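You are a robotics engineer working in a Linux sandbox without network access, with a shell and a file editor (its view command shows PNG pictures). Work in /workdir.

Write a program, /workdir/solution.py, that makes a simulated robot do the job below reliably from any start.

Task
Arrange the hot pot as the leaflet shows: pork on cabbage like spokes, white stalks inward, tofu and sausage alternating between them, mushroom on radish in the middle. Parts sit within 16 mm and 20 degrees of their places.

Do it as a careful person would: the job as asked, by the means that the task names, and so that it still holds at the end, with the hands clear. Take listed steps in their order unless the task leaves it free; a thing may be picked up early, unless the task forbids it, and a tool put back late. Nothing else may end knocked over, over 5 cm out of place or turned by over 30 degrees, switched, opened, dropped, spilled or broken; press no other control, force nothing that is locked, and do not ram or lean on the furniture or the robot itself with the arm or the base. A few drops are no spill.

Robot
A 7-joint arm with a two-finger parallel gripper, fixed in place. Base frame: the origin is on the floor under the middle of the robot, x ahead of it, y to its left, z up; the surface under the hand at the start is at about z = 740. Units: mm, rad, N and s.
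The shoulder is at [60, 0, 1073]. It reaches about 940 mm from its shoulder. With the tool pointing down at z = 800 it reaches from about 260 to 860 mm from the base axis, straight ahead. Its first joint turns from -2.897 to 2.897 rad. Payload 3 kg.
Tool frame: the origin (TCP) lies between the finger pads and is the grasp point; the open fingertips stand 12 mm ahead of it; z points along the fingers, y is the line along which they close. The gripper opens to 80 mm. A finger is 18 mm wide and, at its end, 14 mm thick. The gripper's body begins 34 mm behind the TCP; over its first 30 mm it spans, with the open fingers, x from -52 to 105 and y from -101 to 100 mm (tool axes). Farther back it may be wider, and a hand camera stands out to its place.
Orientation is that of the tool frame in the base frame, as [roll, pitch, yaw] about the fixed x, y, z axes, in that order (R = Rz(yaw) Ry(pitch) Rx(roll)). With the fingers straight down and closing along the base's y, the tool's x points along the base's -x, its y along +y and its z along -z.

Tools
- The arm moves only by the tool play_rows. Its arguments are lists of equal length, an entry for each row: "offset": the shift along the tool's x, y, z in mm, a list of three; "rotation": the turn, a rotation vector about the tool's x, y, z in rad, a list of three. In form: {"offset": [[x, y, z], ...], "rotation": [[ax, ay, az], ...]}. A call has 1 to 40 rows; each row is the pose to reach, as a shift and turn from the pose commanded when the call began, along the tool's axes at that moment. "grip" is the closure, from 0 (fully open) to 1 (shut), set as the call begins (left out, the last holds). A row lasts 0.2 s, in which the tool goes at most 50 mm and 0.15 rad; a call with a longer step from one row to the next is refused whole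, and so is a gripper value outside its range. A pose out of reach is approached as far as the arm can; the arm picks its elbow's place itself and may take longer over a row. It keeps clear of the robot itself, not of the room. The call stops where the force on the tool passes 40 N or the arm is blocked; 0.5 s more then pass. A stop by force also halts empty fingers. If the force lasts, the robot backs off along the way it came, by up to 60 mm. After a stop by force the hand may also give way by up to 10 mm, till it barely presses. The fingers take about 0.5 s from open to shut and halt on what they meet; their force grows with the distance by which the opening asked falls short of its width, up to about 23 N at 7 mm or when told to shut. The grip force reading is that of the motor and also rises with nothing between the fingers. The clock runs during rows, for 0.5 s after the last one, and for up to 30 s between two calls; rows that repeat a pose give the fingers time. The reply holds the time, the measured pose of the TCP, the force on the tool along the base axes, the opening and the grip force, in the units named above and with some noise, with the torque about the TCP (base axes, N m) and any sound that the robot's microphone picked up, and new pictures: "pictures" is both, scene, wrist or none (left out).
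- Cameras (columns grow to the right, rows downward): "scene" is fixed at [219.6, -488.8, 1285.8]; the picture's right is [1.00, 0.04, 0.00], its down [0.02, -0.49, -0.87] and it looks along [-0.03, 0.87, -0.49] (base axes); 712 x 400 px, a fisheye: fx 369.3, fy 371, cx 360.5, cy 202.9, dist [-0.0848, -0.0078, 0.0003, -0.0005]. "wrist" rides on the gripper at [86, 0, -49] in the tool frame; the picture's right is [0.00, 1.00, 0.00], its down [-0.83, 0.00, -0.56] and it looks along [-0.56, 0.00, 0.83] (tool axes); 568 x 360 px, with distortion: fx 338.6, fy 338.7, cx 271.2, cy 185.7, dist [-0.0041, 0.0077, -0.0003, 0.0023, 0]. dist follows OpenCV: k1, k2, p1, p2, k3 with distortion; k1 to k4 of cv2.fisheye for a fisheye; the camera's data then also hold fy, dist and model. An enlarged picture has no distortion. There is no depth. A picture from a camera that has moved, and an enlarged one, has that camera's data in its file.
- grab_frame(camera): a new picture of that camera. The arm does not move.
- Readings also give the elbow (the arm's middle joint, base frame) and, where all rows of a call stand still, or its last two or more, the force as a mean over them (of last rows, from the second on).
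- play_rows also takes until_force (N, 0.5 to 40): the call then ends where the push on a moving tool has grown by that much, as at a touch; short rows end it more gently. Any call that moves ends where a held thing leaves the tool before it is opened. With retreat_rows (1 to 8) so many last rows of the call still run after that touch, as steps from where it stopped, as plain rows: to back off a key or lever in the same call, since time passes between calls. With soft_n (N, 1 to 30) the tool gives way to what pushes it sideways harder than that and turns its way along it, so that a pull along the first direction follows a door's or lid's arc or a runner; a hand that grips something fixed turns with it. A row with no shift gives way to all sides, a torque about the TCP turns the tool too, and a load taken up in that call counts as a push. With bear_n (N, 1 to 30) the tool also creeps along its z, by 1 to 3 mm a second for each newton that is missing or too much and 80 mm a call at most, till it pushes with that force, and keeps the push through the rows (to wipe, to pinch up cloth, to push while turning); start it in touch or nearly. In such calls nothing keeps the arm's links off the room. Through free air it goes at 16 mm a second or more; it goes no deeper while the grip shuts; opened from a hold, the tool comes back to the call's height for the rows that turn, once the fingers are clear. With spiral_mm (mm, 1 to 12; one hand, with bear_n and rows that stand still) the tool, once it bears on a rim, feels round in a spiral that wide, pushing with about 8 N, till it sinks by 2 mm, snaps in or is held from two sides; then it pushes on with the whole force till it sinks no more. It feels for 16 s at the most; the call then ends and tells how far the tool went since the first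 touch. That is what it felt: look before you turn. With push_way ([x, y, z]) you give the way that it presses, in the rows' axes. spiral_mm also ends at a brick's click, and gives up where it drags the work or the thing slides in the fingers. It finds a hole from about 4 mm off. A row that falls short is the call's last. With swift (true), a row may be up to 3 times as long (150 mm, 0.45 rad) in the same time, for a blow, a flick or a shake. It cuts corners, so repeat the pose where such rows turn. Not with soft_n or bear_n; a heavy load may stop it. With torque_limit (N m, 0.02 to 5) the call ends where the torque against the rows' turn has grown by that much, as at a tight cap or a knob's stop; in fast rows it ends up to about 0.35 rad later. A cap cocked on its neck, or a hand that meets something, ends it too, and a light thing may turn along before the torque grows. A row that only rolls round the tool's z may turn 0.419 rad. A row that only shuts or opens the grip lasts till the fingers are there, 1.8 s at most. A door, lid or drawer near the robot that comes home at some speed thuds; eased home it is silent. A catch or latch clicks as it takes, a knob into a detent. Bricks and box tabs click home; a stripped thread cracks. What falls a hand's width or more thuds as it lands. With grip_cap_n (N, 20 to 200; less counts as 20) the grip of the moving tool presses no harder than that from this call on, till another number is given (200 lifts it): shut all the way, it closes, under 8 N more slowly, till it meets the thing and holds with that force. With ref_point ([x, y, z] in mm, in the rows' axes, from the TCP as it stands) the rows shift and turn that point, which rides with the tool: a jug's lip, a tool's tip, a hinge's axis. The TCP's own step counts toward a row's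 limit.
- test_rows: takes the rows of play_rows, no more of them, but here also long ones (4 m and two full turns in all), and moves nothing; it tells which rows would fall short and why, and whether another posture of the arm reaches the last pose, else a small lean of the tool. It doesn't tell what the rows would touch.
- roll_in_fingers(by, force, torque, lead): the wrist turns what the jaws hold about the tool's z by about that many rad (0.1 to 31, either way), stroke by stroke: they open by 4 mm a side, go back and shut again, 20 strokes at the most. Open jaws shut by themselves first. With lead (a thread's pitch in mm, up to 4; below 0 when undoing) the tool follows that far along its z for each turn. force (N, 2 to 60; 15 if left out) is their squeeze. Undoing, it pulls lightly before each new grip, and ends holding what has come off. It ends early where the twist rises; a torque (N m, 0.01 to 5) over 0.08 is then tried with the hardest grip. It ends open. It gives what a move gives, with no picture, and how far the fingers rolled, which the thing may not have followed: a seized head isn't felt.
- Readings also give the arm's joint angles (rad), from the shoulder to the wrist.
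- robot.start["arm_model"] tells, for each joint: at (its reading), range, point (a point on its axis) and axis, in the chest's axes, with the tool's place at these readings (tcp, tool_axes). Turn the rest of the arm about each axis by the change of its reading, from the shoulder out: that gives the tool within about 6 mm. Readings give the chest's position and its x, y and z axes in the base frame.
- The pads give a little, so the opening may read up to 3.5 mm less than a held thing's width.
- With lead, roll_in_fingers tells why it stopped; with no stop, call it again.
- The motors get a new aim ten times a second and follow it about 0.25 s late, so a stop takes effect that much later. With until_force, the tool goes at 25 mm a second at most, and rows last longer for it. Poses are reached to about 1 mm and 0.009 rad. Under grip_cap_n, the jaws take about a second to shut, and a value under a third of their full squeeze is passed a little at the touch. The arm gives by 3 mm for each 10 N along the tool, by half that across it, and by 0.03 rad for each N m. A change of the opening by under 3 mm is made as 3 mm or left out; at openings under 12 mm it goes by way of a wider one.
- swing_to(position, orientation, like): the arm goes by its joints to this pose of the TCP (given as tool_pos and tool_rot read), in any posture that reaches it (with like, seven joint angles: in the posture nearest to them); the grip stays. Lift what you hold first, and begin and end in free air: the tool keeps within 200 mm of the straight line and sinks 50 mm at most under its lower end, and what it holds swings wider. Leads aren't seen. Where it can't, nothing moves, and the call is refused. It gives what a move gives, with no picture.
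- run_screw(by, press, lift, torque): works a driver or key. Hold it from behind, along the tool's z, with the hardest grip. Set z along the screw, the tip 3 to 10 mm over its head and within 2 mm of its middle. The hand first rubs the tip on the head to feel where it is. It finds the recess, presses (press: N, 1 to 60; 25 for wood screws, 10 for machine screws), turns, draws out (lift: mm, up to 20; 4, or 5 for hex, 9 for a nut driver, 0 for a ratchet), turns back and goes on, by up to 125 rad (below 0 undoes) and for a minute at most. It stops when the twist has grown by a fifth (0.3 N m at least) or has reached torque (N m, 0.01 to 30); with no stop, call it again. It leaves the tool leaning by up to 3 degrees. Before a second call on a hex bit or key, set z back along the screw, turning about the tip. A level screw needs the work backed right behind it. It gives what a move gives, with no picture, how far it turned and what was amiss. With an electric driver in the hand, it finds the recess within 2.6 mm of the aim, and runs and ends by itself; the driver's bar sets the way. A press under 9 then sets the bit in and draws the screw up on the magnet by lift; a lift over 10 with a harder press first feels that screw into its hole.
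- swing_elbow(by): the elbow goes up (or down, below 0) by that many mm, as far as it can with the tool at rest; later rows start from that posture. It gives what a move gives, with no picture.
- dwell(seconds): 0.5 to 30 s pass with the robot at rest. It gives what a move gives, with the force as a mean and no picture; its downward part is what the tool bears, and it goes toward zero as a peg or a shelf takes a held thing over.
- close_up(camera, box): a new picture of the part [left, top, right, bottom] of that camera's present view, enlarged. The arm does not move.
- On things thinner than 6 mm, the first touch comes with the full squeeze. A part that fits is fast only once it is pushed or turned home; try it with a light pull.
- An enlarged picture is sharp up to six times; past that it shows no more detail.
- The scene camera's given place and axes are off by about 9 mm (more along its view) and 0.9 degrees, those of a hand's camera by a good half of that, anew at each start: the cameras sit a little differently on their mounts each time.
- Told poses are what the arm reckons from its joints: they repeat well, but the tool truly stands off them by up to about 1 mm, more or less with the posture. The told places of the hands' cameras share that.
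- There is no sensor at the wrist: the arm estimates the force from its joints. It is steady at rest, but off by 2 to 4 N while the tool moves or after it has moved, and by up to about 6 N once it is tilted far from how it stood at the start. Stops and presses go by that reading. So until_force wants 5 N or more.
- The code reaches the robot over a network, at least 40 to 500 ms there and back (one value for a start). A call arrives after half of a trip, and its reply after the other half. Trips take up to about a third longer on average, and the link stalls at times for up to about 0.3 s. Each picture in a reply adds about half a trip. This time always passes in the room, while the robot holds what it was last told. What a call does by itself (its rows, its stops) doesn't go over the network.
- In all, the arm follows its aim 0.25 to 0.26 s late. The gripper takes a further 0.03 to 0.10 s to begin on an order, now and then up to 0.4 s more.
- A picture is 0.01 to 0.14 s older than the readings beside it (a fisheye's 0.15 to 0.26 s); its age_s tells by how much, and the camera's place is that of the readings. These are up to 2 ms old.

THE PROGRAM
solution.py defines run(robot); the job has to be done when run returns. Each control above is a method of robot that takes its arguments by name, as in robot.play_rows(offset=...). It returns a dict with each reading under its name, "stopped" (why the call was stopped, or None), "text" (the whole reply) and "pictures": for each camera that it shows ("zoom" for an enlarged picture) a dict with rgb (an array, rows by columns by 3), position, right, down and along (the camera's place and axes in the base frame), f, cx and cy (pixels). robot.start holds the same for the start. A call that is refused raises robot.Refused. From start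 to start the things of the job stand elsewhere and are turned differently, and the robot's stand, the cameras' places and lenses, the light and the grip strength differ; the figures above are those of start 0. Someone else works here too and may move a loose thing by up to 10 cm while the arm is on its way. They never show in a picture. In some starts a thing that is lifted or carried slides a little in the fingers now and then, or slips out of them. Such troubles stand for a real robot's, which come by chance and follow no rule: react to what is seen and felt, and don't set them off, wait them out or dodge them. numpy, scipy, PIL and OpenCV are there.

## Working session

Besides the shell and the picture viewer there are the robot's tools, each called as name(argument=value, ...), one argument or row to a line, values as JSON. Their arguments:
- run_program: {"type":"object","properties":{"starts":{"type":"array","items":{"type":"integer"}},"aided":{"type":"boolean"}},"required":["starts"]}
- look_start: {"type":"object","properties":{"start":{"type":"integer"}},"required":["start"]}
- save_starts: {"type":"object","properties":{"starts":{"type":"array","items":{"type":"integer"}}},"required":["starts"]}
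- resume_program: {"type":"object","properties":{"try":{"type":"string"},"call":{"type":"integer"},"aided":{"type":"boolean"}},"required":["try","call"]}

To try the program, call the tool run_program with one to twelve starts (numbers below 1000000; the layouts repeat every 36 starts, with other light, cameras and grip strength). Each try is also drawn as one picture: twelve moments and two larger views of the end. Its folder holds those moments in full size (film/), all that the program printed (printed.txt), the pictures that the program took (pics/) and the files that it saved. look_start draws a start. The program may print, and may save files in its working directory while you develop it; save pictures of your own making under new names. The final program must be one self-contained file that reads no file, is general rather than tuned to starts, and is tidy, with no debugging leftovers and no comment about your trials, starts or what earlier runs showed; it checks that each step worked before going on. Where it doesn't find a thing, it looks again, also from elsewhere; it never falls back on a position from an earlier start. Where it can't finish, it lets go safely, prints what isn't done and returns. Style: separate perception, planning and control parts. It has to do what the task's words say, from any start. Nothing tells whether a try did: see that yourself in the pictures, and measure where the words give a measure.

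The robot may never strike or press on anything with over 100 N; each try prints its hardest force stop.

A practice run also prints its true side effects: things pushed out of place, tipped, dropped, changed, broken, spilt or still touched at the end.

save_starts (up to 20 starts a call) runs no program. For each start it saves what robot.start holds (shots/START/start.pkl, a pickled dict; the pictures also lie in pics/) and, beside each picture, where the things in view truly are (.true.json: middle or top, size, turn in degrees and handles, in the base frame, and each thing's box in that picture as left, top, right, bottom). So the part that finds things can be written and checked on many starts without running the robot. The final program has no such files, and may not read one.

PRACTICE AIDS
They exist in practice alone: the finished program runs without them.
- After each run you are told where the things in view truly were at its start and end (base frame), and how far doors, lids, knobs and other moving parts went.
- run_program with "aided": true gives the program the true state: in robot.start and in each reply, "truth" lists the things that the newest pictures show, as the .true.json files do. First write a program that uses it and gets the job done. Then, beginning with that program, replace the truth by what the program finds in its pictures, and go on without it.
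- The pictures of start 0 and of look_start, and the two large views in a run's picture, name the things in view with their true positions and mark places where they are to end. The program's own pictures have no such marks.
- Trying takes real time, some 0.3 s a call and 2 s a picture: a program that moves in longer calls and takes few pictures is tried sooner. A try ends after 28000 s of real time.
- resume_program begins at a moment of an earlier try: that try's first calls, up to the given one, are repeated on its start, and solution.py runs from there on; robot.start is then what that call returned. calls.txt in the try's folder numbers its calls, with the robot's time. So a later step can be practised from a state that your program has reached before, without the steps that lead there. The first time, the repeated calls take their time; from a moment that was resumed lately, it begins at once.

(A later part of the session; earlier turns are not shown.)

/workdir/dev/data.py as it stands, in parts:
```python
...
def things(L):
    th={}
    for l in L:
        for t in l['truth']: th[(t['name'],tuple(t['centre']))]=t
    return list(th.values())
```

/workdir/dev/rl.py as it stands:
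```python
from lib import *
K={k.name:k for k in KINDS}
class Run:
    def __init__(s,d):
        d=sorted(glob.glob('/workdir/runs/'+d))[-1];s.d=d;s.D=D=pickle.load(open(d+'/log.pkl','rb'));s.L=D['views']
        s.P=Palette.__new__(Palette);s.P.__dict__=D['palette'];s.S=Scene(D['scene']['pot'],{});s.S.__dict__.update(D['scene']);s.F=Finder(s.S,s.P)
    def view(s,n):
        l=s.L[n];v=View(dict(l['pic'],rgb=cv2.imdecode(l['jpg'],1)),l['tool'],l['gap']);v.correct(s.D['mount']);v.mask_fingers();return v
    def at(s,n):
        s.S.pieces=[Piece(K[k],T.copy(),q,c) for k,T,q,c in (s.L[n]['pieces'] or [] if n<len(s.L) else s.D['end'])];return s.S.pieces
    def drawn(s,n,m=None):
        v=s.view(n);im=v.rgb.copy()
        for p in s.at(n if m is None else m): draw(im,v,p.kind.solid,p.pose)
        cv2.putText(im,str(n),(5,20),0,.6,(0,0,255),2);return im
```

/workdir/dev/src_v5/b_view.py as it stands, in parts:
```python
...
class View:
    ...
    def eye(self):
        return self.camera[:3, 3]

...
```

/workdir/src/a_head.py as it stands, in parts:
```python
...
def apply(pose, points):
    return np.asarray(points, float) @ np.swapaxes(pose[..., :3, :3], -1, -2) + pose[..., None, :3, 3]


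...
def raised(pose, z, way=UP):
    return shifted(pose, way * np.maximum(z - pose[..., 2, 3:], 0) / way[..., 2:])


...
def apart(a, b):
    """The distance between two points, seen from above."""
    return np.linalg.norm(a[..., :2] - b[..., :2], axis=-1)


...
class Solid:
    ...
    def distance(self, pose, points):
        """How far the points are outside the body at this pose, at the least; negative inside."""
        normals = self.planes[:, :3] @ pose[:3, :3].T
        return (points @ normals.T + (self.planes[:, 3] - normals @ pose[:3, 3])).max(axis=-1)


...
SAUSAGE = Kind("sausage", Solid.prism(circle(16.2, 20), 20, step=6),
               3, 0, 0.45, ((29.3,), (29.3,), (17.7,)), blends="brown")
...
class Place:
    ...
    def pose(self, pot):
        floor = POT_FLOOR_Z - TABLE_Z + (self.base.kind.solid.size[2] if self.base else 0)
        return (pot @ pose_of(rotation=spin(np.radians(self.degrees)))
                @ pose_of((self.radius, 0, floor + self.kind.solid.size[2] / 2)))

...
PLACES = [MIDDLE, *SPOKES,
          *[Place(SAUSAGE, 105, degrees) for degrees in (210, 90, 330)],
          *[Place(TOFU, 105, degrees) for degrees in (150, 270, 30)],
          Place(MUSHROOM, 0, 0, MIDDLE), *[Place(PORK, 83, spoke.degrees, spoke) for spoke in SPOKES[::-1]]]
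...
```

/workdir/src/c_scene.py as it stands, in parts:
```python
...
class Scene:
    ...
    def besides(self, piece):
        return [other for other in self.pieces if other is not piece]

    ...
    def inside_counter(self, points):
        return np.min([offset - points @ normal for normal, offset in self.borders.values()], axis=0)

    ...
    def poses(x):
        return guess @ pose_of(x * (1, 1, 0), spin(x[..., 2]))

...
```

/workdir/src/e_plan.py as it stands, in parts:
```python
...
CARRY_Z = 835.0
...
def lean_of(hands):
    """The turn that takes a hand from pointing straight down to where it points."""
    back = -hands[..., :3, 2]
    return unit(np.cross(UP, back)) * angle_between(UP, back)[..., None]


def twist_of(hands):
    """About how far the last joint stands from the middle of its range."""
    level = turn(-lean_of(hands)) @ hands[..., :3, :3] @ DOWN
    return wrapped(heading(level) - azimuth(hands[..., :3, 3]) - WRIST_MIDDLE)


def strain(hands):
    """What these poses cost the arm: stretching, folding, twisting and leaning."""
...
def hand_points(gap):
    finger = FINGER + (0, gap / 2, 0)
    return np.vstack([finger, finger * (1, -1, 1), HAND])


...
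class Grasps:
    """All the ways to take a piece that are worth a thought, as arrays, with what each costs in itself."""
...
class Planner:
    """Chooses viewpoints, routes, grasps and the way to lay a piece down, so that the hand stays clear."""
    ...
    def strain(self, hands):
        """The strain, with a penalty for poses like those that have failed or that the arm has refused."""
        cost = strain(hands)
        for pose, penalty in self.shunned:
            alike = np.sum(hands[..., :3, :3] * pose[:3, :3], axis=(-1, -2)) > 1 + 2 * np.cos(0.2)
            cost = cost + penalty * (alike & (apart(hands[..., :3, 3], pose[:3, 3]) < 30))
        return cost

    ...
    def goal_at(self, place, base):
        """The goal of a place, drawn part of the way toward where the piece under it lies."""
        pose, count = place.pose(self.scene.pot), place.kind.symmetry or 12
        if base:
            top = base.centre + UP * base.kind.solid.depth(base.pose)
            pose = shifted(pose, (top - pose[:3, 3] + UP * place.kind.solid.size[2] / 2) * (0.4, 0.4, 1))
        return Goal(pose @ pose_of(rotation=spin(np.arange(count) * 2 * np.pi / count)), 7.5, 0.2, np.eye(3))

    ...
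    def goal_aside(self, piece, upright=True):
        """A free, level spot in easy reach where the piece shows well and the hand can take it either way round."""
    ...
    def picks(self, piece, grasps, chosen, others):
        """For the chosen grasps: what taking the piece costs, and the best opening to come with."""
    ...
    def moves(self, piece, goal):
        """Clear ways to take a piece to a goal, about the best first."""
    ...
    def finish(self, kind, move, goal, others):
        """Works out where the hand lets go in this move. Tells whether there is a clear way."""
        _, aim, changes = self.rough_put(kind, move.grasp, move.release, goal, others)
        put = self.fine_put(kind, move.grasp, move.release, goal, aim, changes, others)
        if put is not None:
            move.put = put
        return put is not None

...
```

View /workdir/runs/035_start124/film.png

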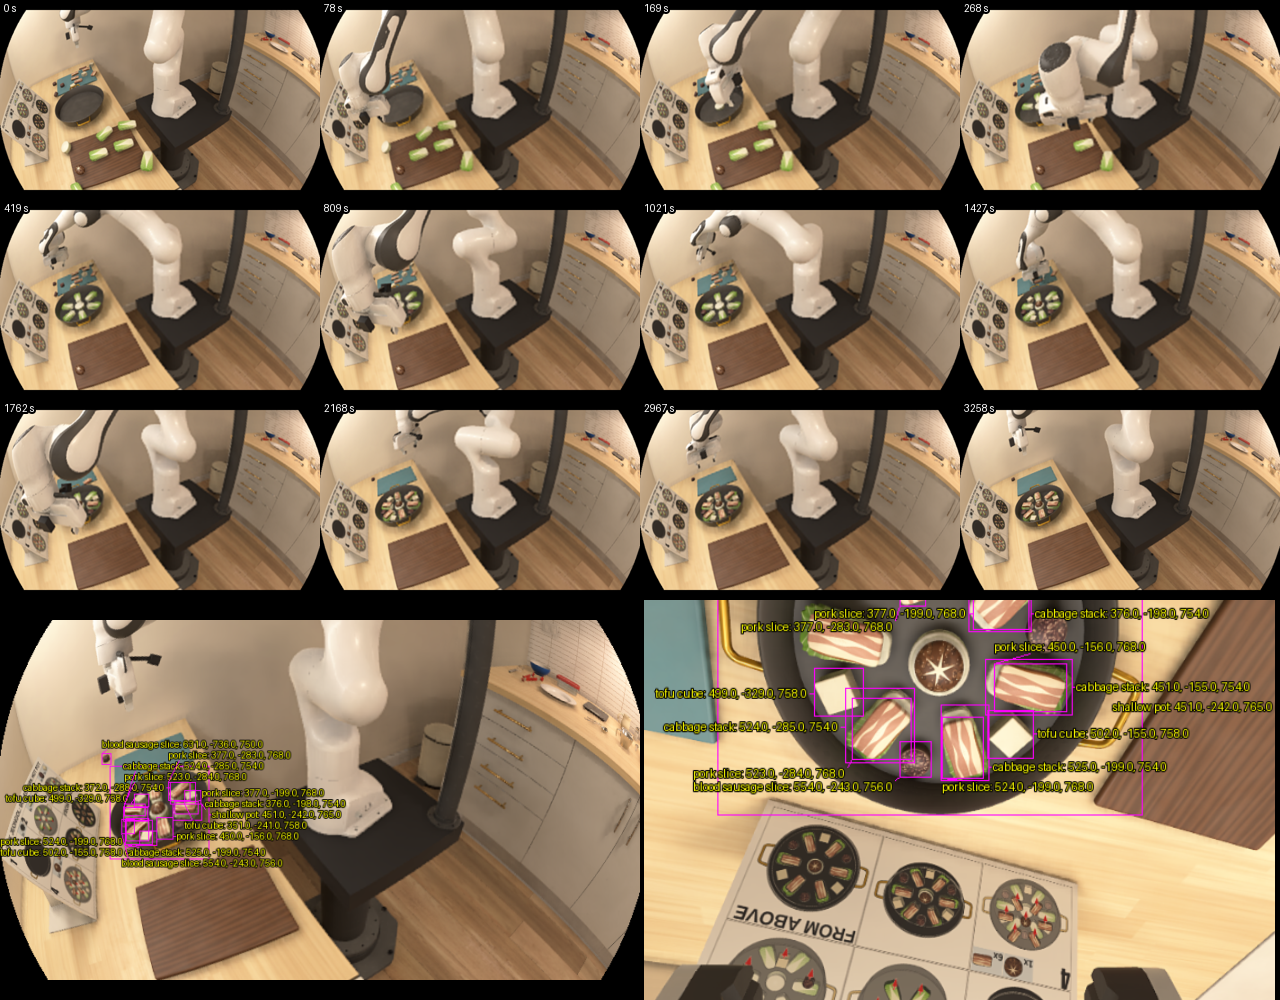

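```bash
cd /workdir && grep -h "FILL sausage at 330" -A8 runs/*start52/log.txt runs/*start16/log.txt | cut -c1-170 | head -30; cat > dev/t.py <<'EOF'
from rl import *
R=Run('035_start124');ps=R.at(67);S=R.S;PL=Planner(S)
p=min([q for q in ps if q.kind is SAUSAGE],key=lambda q:apart(q.centre,np.array([616,-643])))
print(S.borders,S.inside_counter(p.centre),[(o.kind.name,o.centre) for o in ps if apart(o.centre,p.centre)<200],S.boards[1][:3,3])
for n in (68,69,70):
  print(n,[(t['name'][:5],t['centre']) for t in things([R.L[n]]) if 'blood' in t['name']] if 0 else [ (t['name'][:5],t.get('middle')) for t in R.L[n]['truth'] if 'blood' in t['name']])
G=Grasps(p,np.eye(3));picks=p.pose@G.hands;hov=raised(picks,CARRY_Z,G.way)
c=G.cost+strain(picks)+strain(hov);k=np.nonzero(c<1e3)[0];print(len(k),np.sort(c)[:5])
ex,op=PL.picks(p,G,k,S.besides(p));print(np.isfinite(ex).sum())
for j in np.argsort(c[k])[:12]:
    h=picks[k[j]];pts=hand_points(41);d=S.distance(apply(h,pts),ps)
    print(c[k[j]].round(1),ex[j].round(1),np.degrees(lean_of(h)),twist_of(h).round(1),d.min().round(1),pts[d.argmin()],apply(h,pts)[d.argmin()])
for g in (PL.goal_at([x for x in PLACES if x.kind is SAUSAGE and x.degrees==330][0],None),PL.goal_aside(p)):
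    ms=list(itertools.islice(PL.moves(p,g),25));print(len(ms),[PL.finish(p.kind,m,g,S.besides(p)) for m in ms[:5]],g.poses[0][:3,3])
EOF
export OMP_NUM_THREADS=1 OPENBLAS_NUM_THREADS=1; python3 dev/t.py
```

```text
 560.5 FILL sausage at 330 degrees try 0 call 301 cpu 135
 569.9   look [70, 71] *sau(615,-644,750 y-16 t0 q0.79)d9
 569.9   no move sau(615,-644,750 y-16 t0 q0.79) play 7.5 0.2
 575.8 FILL sausage at 330 degrees try 1 call 309 cpu 138
 585.1   look [72, 73] *sau(614,-644,750 y-17 t0 q0.79)d0
 585.1   move g [-4.6  0.3 14.1] op 48 lean 17/17 tw -0.2/-1.0 to [ 396.9 -329.3  757.1] r 846
 597.6   down [-0.2  0.6  0.4] F [1.6, 0.7, 1.1] grip 48.4 0.1 q3 -0.6
 598.7   fingers 29.3 -> 31.9 6.1N
 609.6   down [ 0.3 -1.1  0.4] F [-2.3, 0.0, 1.7] grip 31.9 5.8 q3 -0.7
 610.7   fingers 38.9 -> 38.9 0.1N
 615.5   elbow [0.061, -0.321, -0.576, 2.334, -0.197, 1.089, -0.634]
 626.5   look [76, 77] *sau(397,-330,756 y71 t0 q0.93)d1
{'wall': (array([-0., -1.,  0.]), np.float64(837.6474700598773)), 'front': (array([-1.,  0.,  0.]), np.float64(-249.15170252757684)), 'end': (array([0., 1., 0.]), np.float64(360.3525299401228))} 196.7126227583375 [('pork', array([ 431.13, -645.71,  758.  ])), ('pork', array([ 437.56, -575.53,  758.  ])), ('sausage', array([ 615.51, -642.58,  750.  ]))] [ 442.06 -572.09  746.  ]
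68 [('blood', None), ('blood', None)]
69 [('blood', None), ('blood', None)]
70 [('blood', None), ('blood', None)]
833 [6.47 6.65 6.75 6.86 7.  ]
0
6.5 inf [-19.67 -22.65   0.  ] -0.6 -5.9 [104.17 -24.   -50.  ] [ 508.83 -581.7   746.11]
6.7 inf [-19.67 -22.65   0.  ] -0.6 -6.0 [  9.  -35.5   8. ] [ 585.4  -663.45  745.96]
6.8 inf [-19.67 -22.65   0.  ] -0.6 -5.9 [104.17 -24.   -50.  ] [ 511.85 -584.32  746.11]
6.9 inf [-19.67 -22.65   0.  ] -0.6 -5.7 [110. -24. -50.] [ 508.04 -581.01  745.69]
7.0 inf [-19.67 -22.65   0.  ] -0.6 -4.3 [110. -24. -50.] [ 505.02 -578.39  747.69]
7.2 inf [-19.67 -22.65   0.  ] -0.6 -4.3 [110. -24. -50.] [ 508.04 -581.01  747.69]
7.3 inf [-28.36  -9.78   0.  ] 2.0 -5.8 [ 2.67 34.5  12.  ] [ 583.89 -656.72  745.83]
7.3 inf [-28.36  -9.78   0.  ] -1.2 -5.9 [104.17 -24.   -50.  ] [ 553.57 -536.52  746.11]
7.4 inf [-28.36  -9.78   0.  ] -1.2 -6.0 [  9.  -30.5   8. ] [ 583.73 -643.97  745.96]
7.4 inf [-28.36  -9.78   0.  ] 2.0 -6.0 [-9.  35.5  8. ] [ 579.   -645.6   745.96]
7.6 inf [-19.67 -22.65   0.  ] -0.6 -4.2 [  8.  -34.5  12. ] [ 588.22 -664.58  747.5 ]
7.7 inf [-19.67 -22.65   0.  ] -0.6 -1.8 [110. -24. -50.] [ 508.04 -581.01  750.19]
0 [] [ 398.33 -331.95  756.  ]
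0 [] [ 530.28 -513.57  762.  ]grep: runs/*start16/log.txt: No such file or directory
```

```bash
cd /workdir && cat src/b_view.py src/d_find.py
```

```text
# ======================================================================================================
# Perception
# ======================================================================================================

def ramp(value, low, high):
    return np.clip((value - low) / (high - low), 0, 1)


def blur(image, sigma):
    return cv2.GaussianBlur(image, (0, 0), sigma)


def gradient(image):
    return cv2.Sobel(image, cv2.CV_32F, 1, 0, scale=1 / 8), cv2.Sobel(image, cv2.CV_32F, 0, 1, scale=1 / 8)


def tool_pose(reading):
    return pose_of(reading["tool_pos"], Rotation.from_euler("xyz", reading["tool_rot"]).as_matrix())


class View:
    """An undistorted wrist picture, with the pose of the camera and of the tool."""

    def __init__(self, picture, tool, gap):
        self.lens = np.array([[picture["f"], 0, picture["cx"]],
                              [0, picture.get("fy", picture["f"]), picture["cy"]], [0, 0, 1]])
        self.rgb = np.ascontiguousarray(picture["rgb"])
        self.valid = np.ones(self.rgb.shape[:2], np.uint8)
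        if picture.get("dist") is not None:
            maps = cv2.initUndistortRectifyMap(self.lens, np.array(picture["dist"], float), None, self.lens,
                                               self.valid.shape[::-1], cv2.CV_32FC1)
            self.rgb = cv2.remap(self.rgb, *maps, cv2.INTER_CUBIC, borderMode=cv2.BORDER_REPLICATE)
            self.valid = cv2.remap(self.valid, *maps, cv2.INTER_NEAREST)
        axes = np.column_stack([picture["right"], picture["down"], picture["along"]])
        self.told = self.camera = pose_of(apply(tool, [CAMERA_PLACE])[0], Rotation.from_matrix(axes).as_matrix())
        self.tool, self.gap = tool, gap
        self.shares = None

    @property
    def eye(self):
        return self.camera[:3, 3]

    def correct(self, mount):
        self.camera = self.told @ pose_of(mount[:3], turn(mount[3:6]))

    def project(self, points):
        image = (points - self.eye) @ self.camera[:3, :3] @ self.lens.T
        return image[..., :2] / np.maximum(image[..., 2:], 1e-3)

    def onto_plane(self, pixels, z):
        rays = np.column_stack([pixels, np.ones(len(pixels))]) @ np.linalg.inv(self.lens).T @ self.camera[:3, :3].T
        return self.eye[:2] + rays[:, :2] * (z - self.eye[2]) / np.minimum(rays[:, 2:], -1e-3)

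    def sample(self, image, points):
        """The image's values where a 2-D array of points appears; 0 outside the picture."""
        pixels = np.clip(self.project(points), -1e4, 1e4).astype(np.float32)
        return cv2.remap(image, pixels[..., 0], pixels[..., 1], cv2.INTER_LINEAR)

    def covered_by(self, corners, margin=0):
        """The mask of the pixels that a convex body with these corners covers."""
        depth = (corners - self.eye) @ self.camera[:3, 2] - 10
        cuts = [a + (b - a) * da / (da - db) for a, da in zip(corners, depth) if da > 0
                for b, db in zip(corners, depth) if db <= 0]
        mask = np.zeros_like(self.valid)
        if (depth > 0).any():
            outline = cv2.convexHull(self.project(np.vstack([corners[depth > 0], *cuts])).round().astype(np.int32))
            cv2.fillConvexPoly(mask, outline, 1)
            if margin:
                cv2.polylines(mask, [outline], True, 1, 2 * margin)
        return mask > 0

    def mask(self, corners, margin):
        self.valid[self.covered_by(corners, margin)] = 0

    def mask_fingers(self):
        for side, part in itertools.product((1, -1), FINGER_PARTS):
            self.mask(apply(self.tool, (part + (0, self.gap / 2, 0)) * (1, side, 1)), 3)


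class Palette:
    """Tells materials apart. Colours are taken against the counter's wood, which evens out light and camera."""

    def __init__(self, views):
        pixels = np.vstack([blur(v.rgb, 1)[::4, ::4].reshape(-1, 3) for v in views]).astype(float) + 1
        green = pixels[:, 1]
        red, blue = np.log(pixels[:, 0] / green), np.log(pixels[:, 2] / green)
        wood = (green > 90) & (-0.6 < blue) & (blue < -0.1) & (-0.08 < red) & (red < 0.35)
        usual = np.median(blue[wood & (green > 150) & (green < 215)])
        wood &= (usual - 0.15 < blue) & (blue < usual + 0.06 + 0.003 * np.maximum(green - 200, 0))
        self.level = np.median(green[wood])
        bins = [(level, wood & (abs(green - level) <= 4)) for level in range(100, 256, 8)]
        levels, reds, blues = np.array([(level, np.median(red[members]), np.median(blue[members]))
                                        for level, members in bins if members.sum() > 60]).T
        scale = np.arange(256.0)
        unclipped = levels * np.exp(reds) < 250
        self.red = scale * np.exp(np.interp(scale, levels[unclipped], reds[unclipped]))
        self.blue = scale * np.exp(np.interp(scale, levels, blues))
        self.unit = np.maximum(scale - self.blue, 8) + 4

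    def features(self, rgb):
        green = rgb[..., 1].round().astype(int)
        return ((rgb[..., 0] - np.minimum(self.red[green], 255)) / self.unit[green],
                (rgb[..., 2] - self.blue[green]) / self.unit[green])

    def classify(self, view):
        """Stores in the view how likely each pixel is of each material."""
        rgb = blur(view.rgb.astype(np.float32), 0.7)
        green = rgb[..., 1].round().astype(np.uint8)
        brightness = np.log((np.arange(256) + 4) / self.level)
        glare = 1 + ramp(np.arange(256), 235, 255)
        view.shares = {}
        for name, shades in COLOURS.items():
            view.shares[name] = 0
            for (red, blue, light), spread in shades:
                red_spread, blue_spread = (np.hypot(s * self.unit * glare, 1.5) for s in spread[:2])
                tables = [np.minimum(self.red + red * self.unit, 255), 1 / red_spread,
                          np.minimum(self.blue + blue * self.unit, 255), 1 / blue_spread,
                          ((brightness - light) / spread[2]) ** 2]
                red_mean, red_gain, blue_mean, blue_gain, miss = (cv2.LUT(green, np.float32(t)) for t in tables)
                miss += ((rgb[..., 0] - red_mean) * red_gain) ** 2 + ((rgb[..., 2] - blue_mean) * blue_gain) ** 2
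                view.shares[name] += np.float32(1 / len(shades) / np.prod(spread)) / (1 + miss / 8) ** 5.5
        view.backdrop = sum(view.shares[name] for name in SURFACES) + 0.02
        view.clutter = sum(view.shares[kind.name] for kind in KINDS)


def likeness(view, name):
    """For each pixel, the chance that it shows this material and not what is usually around it."""
    own = view.shares[name]
    rest = view.backdrop - own + view.clutter if name in SURFACES else view.backdrop + 0.25 * (view.clutter - own)
    return own / (own + rest)


class Patch:
    """The part of a view around one thing, seen head on and prepared for scoring outlines of that thing."""

    def __init__(self, view, chance, valid, centre, reach, grain=0.6):
        along = (centre - view.eye) / np.linalg.norm(centre - view.eye)
        right = np.cross(view.camera[:3, 1], along)
        right /= np.linalg.norm(right)
        self.axes = np.column_stack([right, np.cross(along, right), along])
        self.eye, self.half, self.grain = view.eye, int(reach / grain), grain
        self.focal = np.linalg.norm(centre - view.eye) / grain
        lens = np.array([[self.focal, 0, self.half], [0, self.focal, self.half], [0, 0, 1]])
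        to_view = view.lens @ view.camera[:3, :3].T @ self.axes @ np.linalg.inv(lens)

        def warp(image, border=cv2.BORDER_REPLICATE):
            return cv2.warpPerspective(image, to_view, (2 * self.half + 1,) * 2,
                                       flags=cv2.INTER_LINEAR | cv2.WARP_INVERSE_MAP, borderMode=border)

        valid = warp(valid.astype(np.float32), cv2.BORDER_CONSTANT)
        valid[[0, -1]] = valid[:, [0, -1]] = 0
        seen = cv2.erode(valid, np.ones((7, 7)), borderValue=0)
        self.chance = warp(chance)
        inward = sum(np.dstack(gradient(blur(self.chance * valid, s) / (blur(valid, s) + 1e-3))) * s * 2.5 * share
                     for s, share in ((1.7, 0.35), (4, 0.35), (9, 0.3)))
        logs = np.log(blur(warp(view.rgb).astype(np.float32), 1.2) + 25)
        gx, gy = gradient(np.dstack([logs[..., 1], 2 * (logs[..., 0] - logs[..., 1]), 2 * (logs[..., 2] - logs[..., 1])]))
        energy = (gx ** 2 + gy ** 2).sum(axis=2)
        scale = 1 / np.sqrt((energy + 1e-5) * (2 * blur(energy, 4) + 4e-4))
        across = np.dstack([(gx ** 2 - gy ** 2).sum(axis=2) * scale, 2 * (gx * gy).sum(axis=2) * scale])
        self.field = np.dstack([inward, across, np.ones_like(seen)]) * seen[..., None]
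        self.grey = np.dstack([blur(logs[..., 1], 1.2), np.ones_like(seen)]) * seen[..., None]

    def pixels(self, flat):
        index = np.clip(flat * self.focal + self.half + 0.5, 0, 2 * self.half).astype(int)
        return index[..., 1], index[..., 0]

    def pattern(self, solid, poses):
        """For each pose, the pattern on the body's top, with no mean and a length of 1 if it is distinct."""
        points = (apply(poses, solid.top) - self.eye) @ self.axes
        grey, seen = np.moveaxis(self.grey[self.pixels(points[..., :2] / points[..., 2:])], -1, 0)
        grey = grey - seen * (grey.sum(axis=1) / (seen.sum(axis=1) + 1e-6))[:, None]
        shown = ramp(-poses[:, :3, 2] @ self.axes[:, 2], 0.1, 0.3)
        return grey * (shown / np.sqrt((grey ** 2).sum(axis=1) + 0.04 ** 2 * len(solid.top)))[:, None]

    def match(self, solid, poses):
        """For each pose: how well the picture bears out the body's outline, and the share of it that is in view."""
        rotations = self.axes.T @ poses[:, :3, :3]
        centres = (poses[:, :3, 3] - self.eye) @ self.axes
        eyes = -np.einsum("nij,ni->nj", rotations, centres)
        facing = eyes @ solid.planes[:, :3].T + solid.planes[:, 3] > 0
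        first, second = facing[:, solid.sides[:, 0]], facing[:, solid.sides[:, 1]]
        which, edge = np.nonzero((first != second) | (first & solid.sharp))
        outline = (first != second)[which, edge]
        points = np.einsum("mij,mj->mi", rotations[which], solid.middles[edge]) + centres[which]
        spans = np.einsum("mij,mj->mi", rotations[which], solid.spans[edge])
        flat = points[:, :2] / points[:, 2:]
        tangent = (spans[:, :2] - flat * spans[:, 2:]) / points[:, 2:]
        length = np.linalg.norm(tangent, axis=1) + 1e-12
        nx, ny = tangent[:, 1] / length, -tangent[:, 0] / length
        inside = (centres[:, :2] / centres[:, 2:])[which] - flat
        sign = np.sign(nx * inside[:, 0] + ny * inside[:, 1]) * outline
        values = self.field[self.pixels(flat)]
        colour = sign * (values[:, 0] * nx + values[:, 1] * ny)
        edges = (values[:, 2] * (nx * nx - ny * ny) + values[:, 3] * 2 * nx * ny) * np.where(outline, 0.35, 0.25)
        girth = np.bincount(which, length * outline, len(poses)) + 1e-9
        return (np.bincount(which, (colour + edges) * length, len(poses)) / girth,
                np.bincount(which, values[:, 4] * length * outline, len(poses)) / girth)


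def evolve(score, population, rounds, rng):
    """Differential evolution. Returns the best member and its score."""
    scores = score(population)
    for _ in range(rounds):
        count = len(population)
        leaders = population[np.argsort(-scores)[rng.integers(max(count // 6, 1), size=count)]]
        a, b = population[rng.integers(count, size=(2, count))]
        trial = population + rng.uniform(0.3, 0.9, (count, 1)) * (leaders - population + a - b)
        trial = np.where(rng.random(trial.shape) < 0.85, trial, population)
        trial_scores = score(trial)
        better = trial_scores > scores
        population[better], scores[better] = trial[better], trial_scores[better]
    return population[scores.argmax()], scores.max()


NEARBY = (2.5, 2.5, 2.5, 0.1, 0.17, 0.17)
LEVEL_BONUS = 0.1


class Finder:
    """Finds the pieces of food in views, by fitting their known shapes to colour outlines and edges."""

    def __init__(self, scene, palette):
        self.scene, self.palette = scene, palette
        self.rng = np.random.default_rng(0)

    def prepare(self, view):
        if view.shares is None:
            self.palette.classify(view)
            view.mask(apply(self.scene.leaflet, LEAFLET.corners), 2)
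        return view

    def find_furniture(self, views):
        self.scene.boards = [find_board(views, self.scene, colour, self.rng) for colour in BOARD_COLOURS]
        self.scene.leaflet = find_leaflet(views, self.scene, self.rng)
        for view in views:
            view.mask(apply(self.scene.leaflet, LEAFLET.corners), 2)

    def spots(self, kind, views, around, reach, lift=0):
        """The places near a point whose colour is most like the kind's, best first, each with how like it is."""
        grain = 2.5
        points = plan_grid(pose_of(around, self.scene.counter[:3, :3]), (-reach[0], reach[0]), (-reach[1], reach[1]),
                           TABLE_Z + 8 + kind.solid.size[2] * 0.75 + lift, grain)
        views = [self.prepare(view) for view in views]
        chances = [likeness(view, kind.name) for view in views]
        for (view, chance), piece in itertools.product(zip(views, chances), self.scene.pieces):
            if piece.seen_closely and (piece.kind is kind or not self.scene.in_pot(piece)):
                chance[view.covered_by(apply(piece.pose, piece.kind.solid.corners))] = 0
        image, weight = merged(views, chances, points)
        usable = np.float32((weight > 1e-3) & (self.scene.inside_counter(points) > 3))
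        offsets = np.dstack(np.mgrid[-24:25, -24:25]) * grain
        score = np.zeros_like(image)
        for angle in np.arange(0, np.pi, np.pi / 8 if kind.symmetry == 1 else np.pi):
            inset = (abs(offsets @ spin(angle)[:2, :2]) / (kind.solid.size[:2] / 2)) ** 3
            inner, outer = np.float32(inset.sum(axis=2) < 0.8), np.float32(abs(inset.sum(axis=2) - 2.6) < 1.2)
            inside, outside = (cv2.filter2D(image * usable, -1, k / k.sum()) /
                               np.maximum(cv2.filter2D(usable, -1, k / k.sum()), 0.6) for k in (inner, outer))
            score = np.maximum(score, inside - outside)
        peaks = (score == ndimage.maximum_filter(score, int(kind.solid.size[1] * 0.9 / grain))) & (score > 0.15)
        return sorted(zip(score[peaks], points[peaks]), key=lambda spot: -spot[0])[:2 * kind.count + 10]

    def patches(self, kind, views, centre, others):
        """The views' parts around a point, less what the pot's wall and other pieces hide."""
        patches = []
        for view in map(self.prepare, views):
            valid = view.valid.copy()
            for panel in self.scene.pot_panels():
                offset = panel[1:3].mean(axis=0) - centre
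                if offset[:2] @ unit(view.eye[:2] - centre[:2]) > 0.7 * np.linalg.norm(offset[:2]) and offset[2] > 0:
                    valid[view.covered_by(panel)] = 0
            for other in others:
                nearer = np.linalg.norm(centre - view.eye) - np.linalg.norm(other.centre - view.eye)
                if nearer > 5 and apart(other.centre, centre) < 100 and other.centre[2] > centre[2] - 10:
                    valid[view.covered_by(apply(other.pose, other.kind.solid.corners))] = 0
            patches.append(Patch(view, likeness(view, kind.name), valid, centre, kind.solid.radius + 28))
        return patches

    def scorer(self, kind, patches, others):
        def score(poses):
            sunk, loose = self.scene.unrest(kind.solid, poses, others)
            value = np.mean([patch.match(kind.solid, poses)[0] for patch in patches], axis=0)
            if kind in (PORK, CABBAGE, MUSHROOM) and len(patches) > 1:
                pairs = itertools.combinations([patch.pattern(kind.solid, poses) for patch in patches], 2)
                value += 0.35 * np.mean([(a * b).sum(axis=1) for a, b in pairs], axis=0)
            return value - 0.03 * np.maximum(sunk - 1, 0) - 0.02 * np.clip(loose - 0.5, 0, 7)
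        return score

    def search(self, score, pose, spread, period, samples, rounds):
        """The best pose within a spread of (x, y, z, yaw, tilt, tilt) around the given one."""
        def poses(x):
            return pose_of(pose[:3, 3] + x[..., :3], turn(x[..., [4, 5, 3]] * (1, 1, 0)) @ spin(x[..., 3]) @ pose[:3, :3])

        starts = self.rng.normal(size=(samples, 6)) * spread
        starts[::3, 4:] = 0
        starts = starts[np.argsort(-score(poses(starts)))[:samples // 20]]
        starts = np.repeat(starts, 10, axis=0)
        starts += self.rng.normal(size=starts.shape) * np.minimum(spread, (4, 4, 4, 0.3, 0.25, 0.25)) / 2
        starts = starts[np.argsort(-score(poses(starts)))[:32]]
        starts[:, 3] = starts[0, 3] + wrapped(starts[:, 3] - starts[0, 3], period)
        best, value = evolve(lambda x: score(poses(x)), starts, rounds, self.rng)
        return poses(best), value

    def tumbled(self, solid, score, spot, rounds):
        """Good poses near a spot, with their scores, for a piece that may lie any way up and lean on anything."""
        rotations = Rotation.random(4000, self.rng).as_matrix()
        starts = raised(pose_of(self.rng.normal(spot, 9, (4000, 3)), rotations), TABLE_Z + solid.depth(rotations)[:, None])
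        starts = starts[np.argsort(-score(starts))[:6]]
        results = [self.search(score, start, (5, 5, 5, 0.25, 0.3, 0.3), 2 * np.pi, 300, 15) for start in starts]
        pose, value = self.search(score, max(results, key=lambda result: result[1])[0], NEARBY, 2 * np.pi, 200, rounds)
        return [(pose, value - LEVEL_BONUS)]

    def fit(self, kind, views, spot, others, known=None, afresh=True, tumbled=False, rounds=30):
        """The piece of this kind at a spot, as the views show it. A known pose is refined, and others are tried."""
        patches = self.patches(kind, views, spot, others)
        score = self.scorer(kind, patches, others)
        half = kind.solid.size / 2
        results = [] if known is None else [self.search(score, known, NEARBY, 2 * np.pi, 200, rounds)]
        lies = [(np.eye(3), half[2], np.pi / 2 if kind is TOFU else np.pi), (ON_SIDE, half[1], np.pi)]
        for lie, height, period in lies[:2 if tumbled or kind in (TOFU, SAUSAGE) else 1] * afresh:
            start = pose_of([*spot[:2], self.scene.floor_under(spot, others) + height], lie)
            pose = self.search(score, start, (4, 4, 4, 2, 0.25, 0.25), period, 400, rounds // 2)[0]
            results.append(self.search(score, self.right_way_round(kind, pose, views), NEARBY, 2 * np.pi, 200, rounds))
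        if tumbled:
            results += self.tumbled(kind.solid, score, spot, rounds)
        pose, value = max(results, key=lambda result: result[1] + 0.5 * tumbled * quality(kind, result[0], patches))
        pose = self.right_way_round(kind, pose, views)
        if angle_between(pose[:3, 2], UP) < 0.3:
            level = pose_of([*pose[:2, 3], self.scene.floor_under(pose[:3, 3], others) + half[2]], spin(heading(pose)))
            level, level_value = self.search(score, level, (2, 2, 0, 0.06, 0, 0), 2 * np.pi, 100, 10)
            pose = level if level_value + LEVEL_BONUS > value else pose
        return Piece(kind, self.right_side_up(pose, known), quality(kind, pose, patches))

    def right_side_up(self, pose, known):
        """A piece on its side has tipped off a board or the pot's rim and faces away from it, unless it is known."""
        if pose[2, 2] > 0.4:
            return pose
        board = min(self.scene.boards, key=lambda board: apart(board[:3, 3], pose[:3, 3]))
        top = board[:3, :3] @ ((pose[:3, 3] - board[:3, 3]) @ board[:3, :3] / BOARD.size * (1, 1, 0)) ** 7
        beyond_rim = apart(pose[:3, 3], self.scene.pot[:3, 3]) - POT_RADIUS
        if beyond_rim < min(BOARD.distance(board, pose[:3, 3]), 70):
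            top = (pose[:3, 3] - self.scene.pot[:3, 3]) * (beyond_rim, beyond_rim, 0)
        if known is not None and known[2, 2] < 0.4 and abs(known[:3, 2] @ pose[:3, 2]) > 0.7:
            top = known[:3, 2]
        return pose if pose[:3, 2] @ top > 0 else pose @ pose_of(rotation=turn([np.pi, 0, 0]))

    def right_way_round(self, kind, pose, views):
        """Turns a pose that fits the outline so that the leaf or the fat, and the top, are where they are seen."""
        if pose[2, 2] < 0:
            pose = pose @ pose_of(rotation=turn([np.pi, 0, 0]))
        if kind.symmetry != 1:
            return pose
        if kind is CABBAGE:
            marks = np.array([(x, y, 8) for x in (22, 26, 30) for y in (-10, -7, 7, 10)])
        else:
            marks = np.array([(x, y, 6) for x in range(-22, 23, 4) for y in (-13.5, -5)])
        points = apply(pose, np.array([marks, marks * (-1, -1, 1)]))
        lead = 0
        for view in views:
            red, blue = self.palette.features(view.sample(view.rgb, points).astype(np.float32))
            mark = (-blue if kind is CABBAGE else red).clip(-1, 1)
            lead += ((mark[0] - mark[1]) * (view.sample(view.valid, points) > 0).all(axis=0)).sum()
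        return pose if lead >= 0 else pose @ pose_of(rotation=spin(np.pi))

    def agreement(self, piece, views):
        """For each view: how well it bears out the piece where it is believed to be, and how much of it is in view."""
        patches = self.patches(piece.kind, views, piece.centre, self.scene.besides(piece))
        fits, shares = np.array([patch.match(piece.kind.solid, piece.pose[None]) for patch in patches])[..., 0].T
        return fits / np.maximum(shares, 0.3), shares

    def revise(self, piece, views, wanted):
        """Corrects a piece's pose from these views if they show it, and forgets the piece if it is not there."""
        fits, shares = self.agreement(piece, views)
        shown = shares > (0.4 if wanted else 0.7)
        if not wanted and (shown.sum() < 2 or piece.seen_closely and fits[shown].min() > 0.8 * piece.quality):
            return
        views = [view for view, shows in zip(views, shown) if shows] or views
        suspect = piece.setbacks > 0 or piece.quality < piece.kind.least + 0.15
        found = self.fit(piece.kind, views, piece.centre, self.scene.besides(piece), piece.pose,
                         tumbled=wanted and suspect)
        if found.quality < piece.kind.least:
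            self.scene.forget(piece)
        else:
            piece.pose, piece.quality, piece.seen_closely = found.pose, found.quality, True

    def has_moved(self, piece, view):
        """Whether a view that should show a piece does not show it where it was."""
        if not piece.seen_closely or self.scene.lying_on(piece) or angle_between(view.eye - piece.centre, UP) > 0.9:
            return False
        (fit,), (share,) = self.agreement(piece, [view])
        return share > 0.6 and fit < 0.45 * piece.quality

    def pot_has_moved(self, view):
        """Whether a view that should show the pot's far rim against the bare counter does not show it there."""
        outward = np.column_stack([circle(1, 120), np.zeros(120)])
        middle = np.array([*self.scene.pot[:2, 3], POT_RIM_Z])
        points = middle + np.multiply.outer(POT_RADIUS + np.array([-7, 7]), outward)
        seen = self.prepare(view).sample(view.valid, points).all(axis=0)
        seen &= (np.sum((points[0] - view.eye) * outward, axis=1) > 0) & (angle_between(view.eye - points[0], UP) < 1)
        behind = layers((view.onto_plane(view.project(points[1]), TABLE_Z), TABLE_Z + 6))
        seen &= (self.scene.distance(behind, self.scene.pieces) > 5) & (self.scene.inside_counter(behind) > 10)
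        inside, outside = view.sample(np.log(blur(view.rgb[..., 0].astype(np.float32), 1.5) + 10), points)
        return seen.sum() >= 8 and np.mean((outside - inside)[seen] > 0.25) < 0.4

    def refine(self, piece, views):
        """By how much these views shift a piece sideways."""
        found = self.fit(piece.kind, views, piece.centre, self.scene.besides(piece), piece.pose, afresh=False)
        return (found.centre - piece.centre) * (1, 1, 0)

    def in_hand(self, kind, view, grasp):
        """The grasp that a view shows on the piece that should be in the fingers, or None if it is not there."""
        held = np.linalg.inv(grasp)
        patch = Patch(self.prepare(view), likeness(view, kind.name), view.valid,
                      (view.tool @ held)[:3, 3], kind.solid.radius + 20, 0.4)
        spread = np.array([2.0, 1.0, 4.0, 0.15])

        def slid(x):
            return pose_of(x[..., :3], turn(x[..., 3:] * (0, 1, 0))) @ held

        def score(x):
            fits, shares = patch.match(kind.solid, view.tool @ slid(x))
            return fits / np.maximum(shares, 0.2) - 0.02 * ((x / spread) ** 2).sum(axis=1)

        starts = self.rng.normal(size=(300, 4)) * spread * 1.3
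        best, value = evolve(score, starts[np.argsort(-score(starts))[:24]], 20, self.rng)
        if value < 0.33:
            return None
        return np.linalg.inv(slid(best)) if np.linalg.norm(best[:3]) > 4 or abs(best[3]) > 0.3 else grasp

    def fallen(self, kind, views, around, reach, known):
        """A list with a piece near a point that lies in no usual way, if there is one."""
        def free(point):
            return all(other.kind.solid.distance(other.pose, point) > 2 for other in known)

        spots = [spot for lift in (-4, 12, 28) for spot in self.spots(kind, views, around, reach, lift)]
        spots = [spot for _, spot in sorted(spots, key=lambda spot: -spot[0]) if free(spot - 4 * UP)]
        for spot in spots[:4]:
            shown = best_views(views, spot, 3)
            piece = len(shown) > 1 and self.fit(kind, shown, spot, known, tumbled=True)
            if piece and piece.quality > kind.least + 0.05 and free(piece.centre):
                return [piece]
        return []

    def discover(self, views, around, reach):
        """Adds the pieces within reach of a point that these views show and that are not known yet."""
        for kind in KINDS:
            lacking, known, found = self.scene.lacking(kind), self.scene.pieces, []
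            for _, spot in self.spots(kind, views, around, reach):
                taken = any(overlaps(spot, piece, kind) for piece in known + found)
                shown = best_views(views, spot, 3)
                if not taken and len(shown) > (0 if lacking else 1):
                    found += [self.fit(kind, shown, spot, known)]
                    found = [piece for piece in found if piece.quality >= kind.least
                             and not any(overlaps(piece.centre, other, kind) for other in known)]
            if len(found) < lacking and self.scene.lost_at is not None:
                found += self.fallen(kind, views, around, reach, known + found)
            found.sort(key=lambda piece: -piece.quality)
            known += [piece for rank, piece in enumerate(found) if rank < lacking or piece.quality > kind.least + 0.15]

    def update(self, views, around, reach, wanted=None):
        """Brings what is known of the surroundings of a point up to date."""
        for piece in sorted(self.scene.pieces, key=lambda piece: apart(piece.centre, around)):
            if apart(piece.centre, around) < reach + 30 and (piece is wanted or not self.scene.lying_on(piece)):
                self.revise(piece, views, piece is wanted)
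        self.discover(views, around, (reach, reach))


def quality(kind, pose, patches):
    """How well all the views bear out the outline of a piece at this pose."""
    fits, shares = np.array([patch.match(kind.solid, pose[None]) for patch in patches])[..., 0].T
    weakest = (fits / np.maximum(shares, 0.01))[shares >= min(0.5, shares.max())].min()
    return min(fits.sum() / max(shares.sum(), 0.7), 1.6 * weakest)


def overlaps(point, piece, kind):
    """Whether what looks like a kind at a point is better explained by a piece that is there."""
    if (piece.kind, kind) in ((CABBAGE, PORK), (RADISH, MUSHROOM), (CABBAGE, SAUSAGE), (CABBAGE, MUSHROOM)):
        return False
    return piece.kind.solid.distance(piece.pose, np.array([*point[:2], piece.centre[2]])) < 4


def best_views(views, point, count):
    """The nearest views that show the surroundings of a point."""
    ring = point + np.column_stack([circle(25, 8), np.zeros(8)])
    shown = [view.sample(view.valid, ring[None]).mean() / np.linalg.norm(point - view.eye) for view in views]
    return [views[k] for k in np.argsort(shown)[::-1][:count] if shown[k] >= 0.4 * max(shown)]
```

```bash
cd /workdir && awk 'length>120{print FILENAME":"FNR": "length}' src/*.py; python3 -m pyflakes --version; python3 -m pycodestyle --version; python3 - <<'EOF'
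import ast,re,glob
s=''.join(open(f).read() for f in sorted(glob.glob('src/*.py')))
t=ast.parse(s)
names=set()
for n in ast.walk(t):
    if isinstance(n,(ast.FunctionDef,ast.ClassDef)): names.add(n.name)
    if isinstance(n,ast.Assign):
        for x in n.targets:
            for y in ast.walk(x):
                if isinstance(y,ast.Name): names.add(y.id)
                if isinstance(y,ast.Attribute): names.add(y.attr)
    if isinstance(n,ast.AnnAssign): names.add(n.target.id)
print([n for n in sorted(names) if len(re.findall(r'\b'+n+r'\b',s))<2])
EOF
```

```text
src/a_head.py:115: 122
src/b_view.py:159: 122
src/c_scene.py:143: 123
src/c_scene.py:211: 123
src/d_find.py:78: 122
src/d_find.py:93: 123
src/e_plan.py:139: 123
src/e_plan.py:259: 125
src/e_plan.py:288: 126
src/e_plan.py:312: 124
src/e_plan.py:350: 124
src/e_plan.py:368: 122
src/e_plan.py:418: 124
src/g_job.py:201: 121
['__str__', 'run']
python3.13: No module named pyflakes
python3.13: No module named pycodestyle
```

```bash
cd /workdir && for r in 111 117 110 118; do grep -B5 -A7 "SETBACK" runs/035_start$r/log.txt | sed 's/; the commanded.*got//' | cut -c1-170 | grep -v "^--" | sed "s/^/$r /"; done | grep -v "FILL\|fingers [3-9].*0\.[0-2]N"
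```

```text
111  196.3   look [23, 24] *cab(330,177,760 y-8 t0 q1.05)d1
111  196.3   move g [0. 0. 7.] op 58 lean 0/0 tw 1.6/0.1 to [ 376. -132.  755.] r 322
111  209.4   down [-0.1  0.   0. ] F [0.8, 1.0, 0.6] grip 57.7 0.0 q3 -0.0
111  212.1 SETBACK take the fingers closed on no cabbage
111  221.2   look [26, 27] *cab(388,201,760 y-11 t0 q0.83)d64
111  231.1   look [28, 29] *cab(444,245,760 y-4 t0 q1.08)d1
111  231.1   move g [ 9. -0.  7.] op 58 lean 0/0 tw 1.7/0.2 to [ 376. -132.  755.] r 463
111  242.6   down [ 0.5 -0.8  0.4] F [2.5, 0.4, 0.4] grip 56.9 0.1 q3 0.1
111  244.3   fingers 35.6 -> 38.2 16.0N
111  258.1   down [ 0.8 -0.7 -0.9] F [0.4, 0.2, 2.0] grip 38.2 16.1 q3 -0.1
117  441.9   look [57, 58] *sau(355,284,756 y176 t0 q0.82)d3
117  452.5   look [59, 60] ~sau(818,45,762 y44 t0 q0.79)d8 *sau(839,118,750 y137 t0 q0.82)d0
117  452.5   move g [0.3 0.2 9.5] op 48 lean 8/9 tw 0.4/1.0 to [521.1 327.5 757.3] r 788
117  464.6   STOPPED stopped in row 8: the force on the tool changed by as much as was asked [-1.2, -2.0, 2.1]
117  466.8 SETBACK follow the hand ended 8 mm short (stopped in row 8: the force on the tool changed by as much as was asked)
117  475.2   look [62, 63] *sau(818,45,762 y55 t0 q0.85)d0 +sau(888,104,750 y38 t0 q0.78) -sau(839,118,750 y137 t0 q0.82)
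117  475.2   move g [0.  0.3 9.5] op 48 lean 8/9 tw 0.1/1.0 to [521.  327.6 757.4] r 759
117  488.0   down [0.3 0.  0.4] F [-1.2, -1.9, -1.1] grip 47.7 0.0 q3 -0.3
117  489.2   fingers 29.3 -> 31.8 7.9N
117  500.2   down [-0.1  0.3 -0.1] F [1.1, -2.4, -0.2] grip 31.8 7.5 q3 0.1
110  366.6   down [-0.9 -0.3  0.3] F [3.0, -2.8, 1.1] grip 56.9 0.1 q3 0.7
110  368.3   fingers 35.7 -> 38.2 10.3N
110  368.3   STOPPED stopped in row 5: the held thing left the tool; the commanded pose is now the measured one [2.8, -3.1, -0.3]
110  371.0   IN HAND 46 None 0.0
110  372.4 SETBACK check_load the cabbage has slipped out
110  383.9   look [47, 48] *cab(111,760,760 y-81 t0 q1.03)d28
110  395.1   look [49, 50] *cab(111,759,760 y-80 t0 q1.06)d1
110  395.1   move g [0. 0. 7.] op 58 lean 0/0 tw 2.6/-0.4 to [441.9 514.4 755. ] r 761
110  409.8   down [-0.5 -0.1 -0.5] F [0.2, -3.2, 1.5] grip 56.9 0.1 q3 0.9
110  411.5   fingers 34.5 -> 37.2 11.8N
110  427.1   down [0.  0.5 0.6] F [1.5, -1.5, -0.1] grip 37.2 12.0 q3 0.3
110  665.0   down [-0.2 -0.5  0.4] F [0.9, -3.9, 0.7] grip 47.1 0.0 q3 0.1
110  666.5   fingers 29.0 -> 32.0 13.7N
110  668.0   STOPPED stopped in row 4: the held thing left the tool; the commanded pose is now the measured one [0.3, -1.5, 0.7]
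110  671.0   IN HAND 82 None 0.0
110  672.3 SETBACK check_load the tofu has slipped out
110  679.5   look [83, 84] +tof(654,296,768 y-126 t90 q1.13) -tof(639,349,753 y-26 t1 q0.89)
110  694.0   look [85, 86] *tof(739,179,764 y-48 t0 q1.13)d0
110  694.0   move g [ 0.   0.3 10.5] op 47 lean 8/10 tw -1.9/1.6 to [394.6 527.  759.5] r 702
110  710.5   down [-0.1  0.5 -0.6] F [0.3, -1.8, 1.3] grip 47.1 0.1 q3 -0.5
110  712.0   fingers 29.0 -> 32.2 13.7N
110  728.6   down [ 0.1  0.1 -0.1] F [1.8, -2.0, 1.2] grip 32.0 13.8 q3 0.4
110  936.6   look [113, 114] *por(601,69,758 y77 t0 q0.95)d0
110  936.6   move g [0. 0. 9.] op 77 lean 0/1 tw -1.1/-1.0 to [360.1 490.2 769.4] r 546
110  951.3   down [ 0.7 -0.2  0.3] F [2.5, -1.9, 1.4] grip 77.0 0.0 q3 -0.3
110  952.4   fingers 57.0 -> 57.2 1.4N
110  959.5   IN HAND 116 [ -2.6  -0.4 -12.1] 1.7
110  959.5 SETBACK bring the pork has slid too far in the fingers
110  959.5   BRING BACK
110  967.3   STOPPED stopped in row 6: the force on the tool changed by as much as was asked [2.1, -2.8, 1.0]
110  969.2   down [ 0.5 -0.2 14.7] F [2.1, -2.8, 1.0] grip 57.5 1.7 q3 -0.3
110  979.3   look [117, 118] *por(600,71,758 y77 t0 q0.98)d3
110  992.6   look [119, 120] *por(479,140,758 y45 t21 q0.84)d1
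118   96.9   down [-0.1  1.   0.1] F [0.7, 0.7, -1.4] grip 72.0 0.1 q3 0.6
118   98.3   fingers 51.5 -> 54.0 11.5N
118   99.9   STOPPED stopped in row 6: the held thing left the tool; the commanded pose is now the measured one [-0.2, -1.8, 1.0]
118  102.6   IN HAND 14 None 0.0
118  103.6 SETBACK check_load the radish has slipped out
118  111.2   look [15, 16] *rad(360,569,758 y-35 t21 q0.91)d11
118  121.8   look [17, 18] *rad(360,569,759 y31 t22 q0.96)d1
118  121.8   move g [-0.6 -0.1  7.7] op 72 lean 7/14 tw -1.2/-2.1 to [419.7 288.1 756.5] r 646
118  138.4   down [ 0.1 -0.1 -0.5] F [1.6, -1.5, -0.6] grip 71.9 0.1 q3 0.2
118  139.9   fingers 51.5 -> 54.1 11.2N
118  150.6   down [ 0.3 -0.5  0.5] F [-1.0, -1.9, -1.8] grip 54.0 11.4 q3 -0.4
118  544.5   down [ 0.3 -0.5 -0.2] F [-1.0, 0.5, -2.2] grip 49.6 0.0 q3 -0.5
118  546.3   fingers 29.3 -> 31.9 14.5N
118  548.1   STOPPED stopped in row 7: the held thing left the tool; the commanded pose is now the measured one [1.7, -1.8, -1.0]
118  551.0   IN HAND 74 None 0.2
118  552.1 SETBACK check_load the sausage has slipped out
118  558.4   look [75, 76] *sau(622,256,750 y-122 t0 q0.94)d22
118  571.3   look [77, 78] *sau(622,256,750 y-174 t0 q0.92)d0
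118  571.3   move g [0.  0.3 9.5] op 48 lean 8/9 tw 2.0/-1.0 to [444.8 193.1 757.4] r 617
118  589.0   down [-0.4  0.1 -0.4] F [0.7, -1.6, -1.1] grip 49.4 0.1 q3 -0.1
118  590.4   fingers 29.3 -> 31.6 15.2N
118  604.5   down [0.5 0.4 0.3] F [-1.3, -0.5, -1.8] grip 31.6 14.9 q3 -0.7
```

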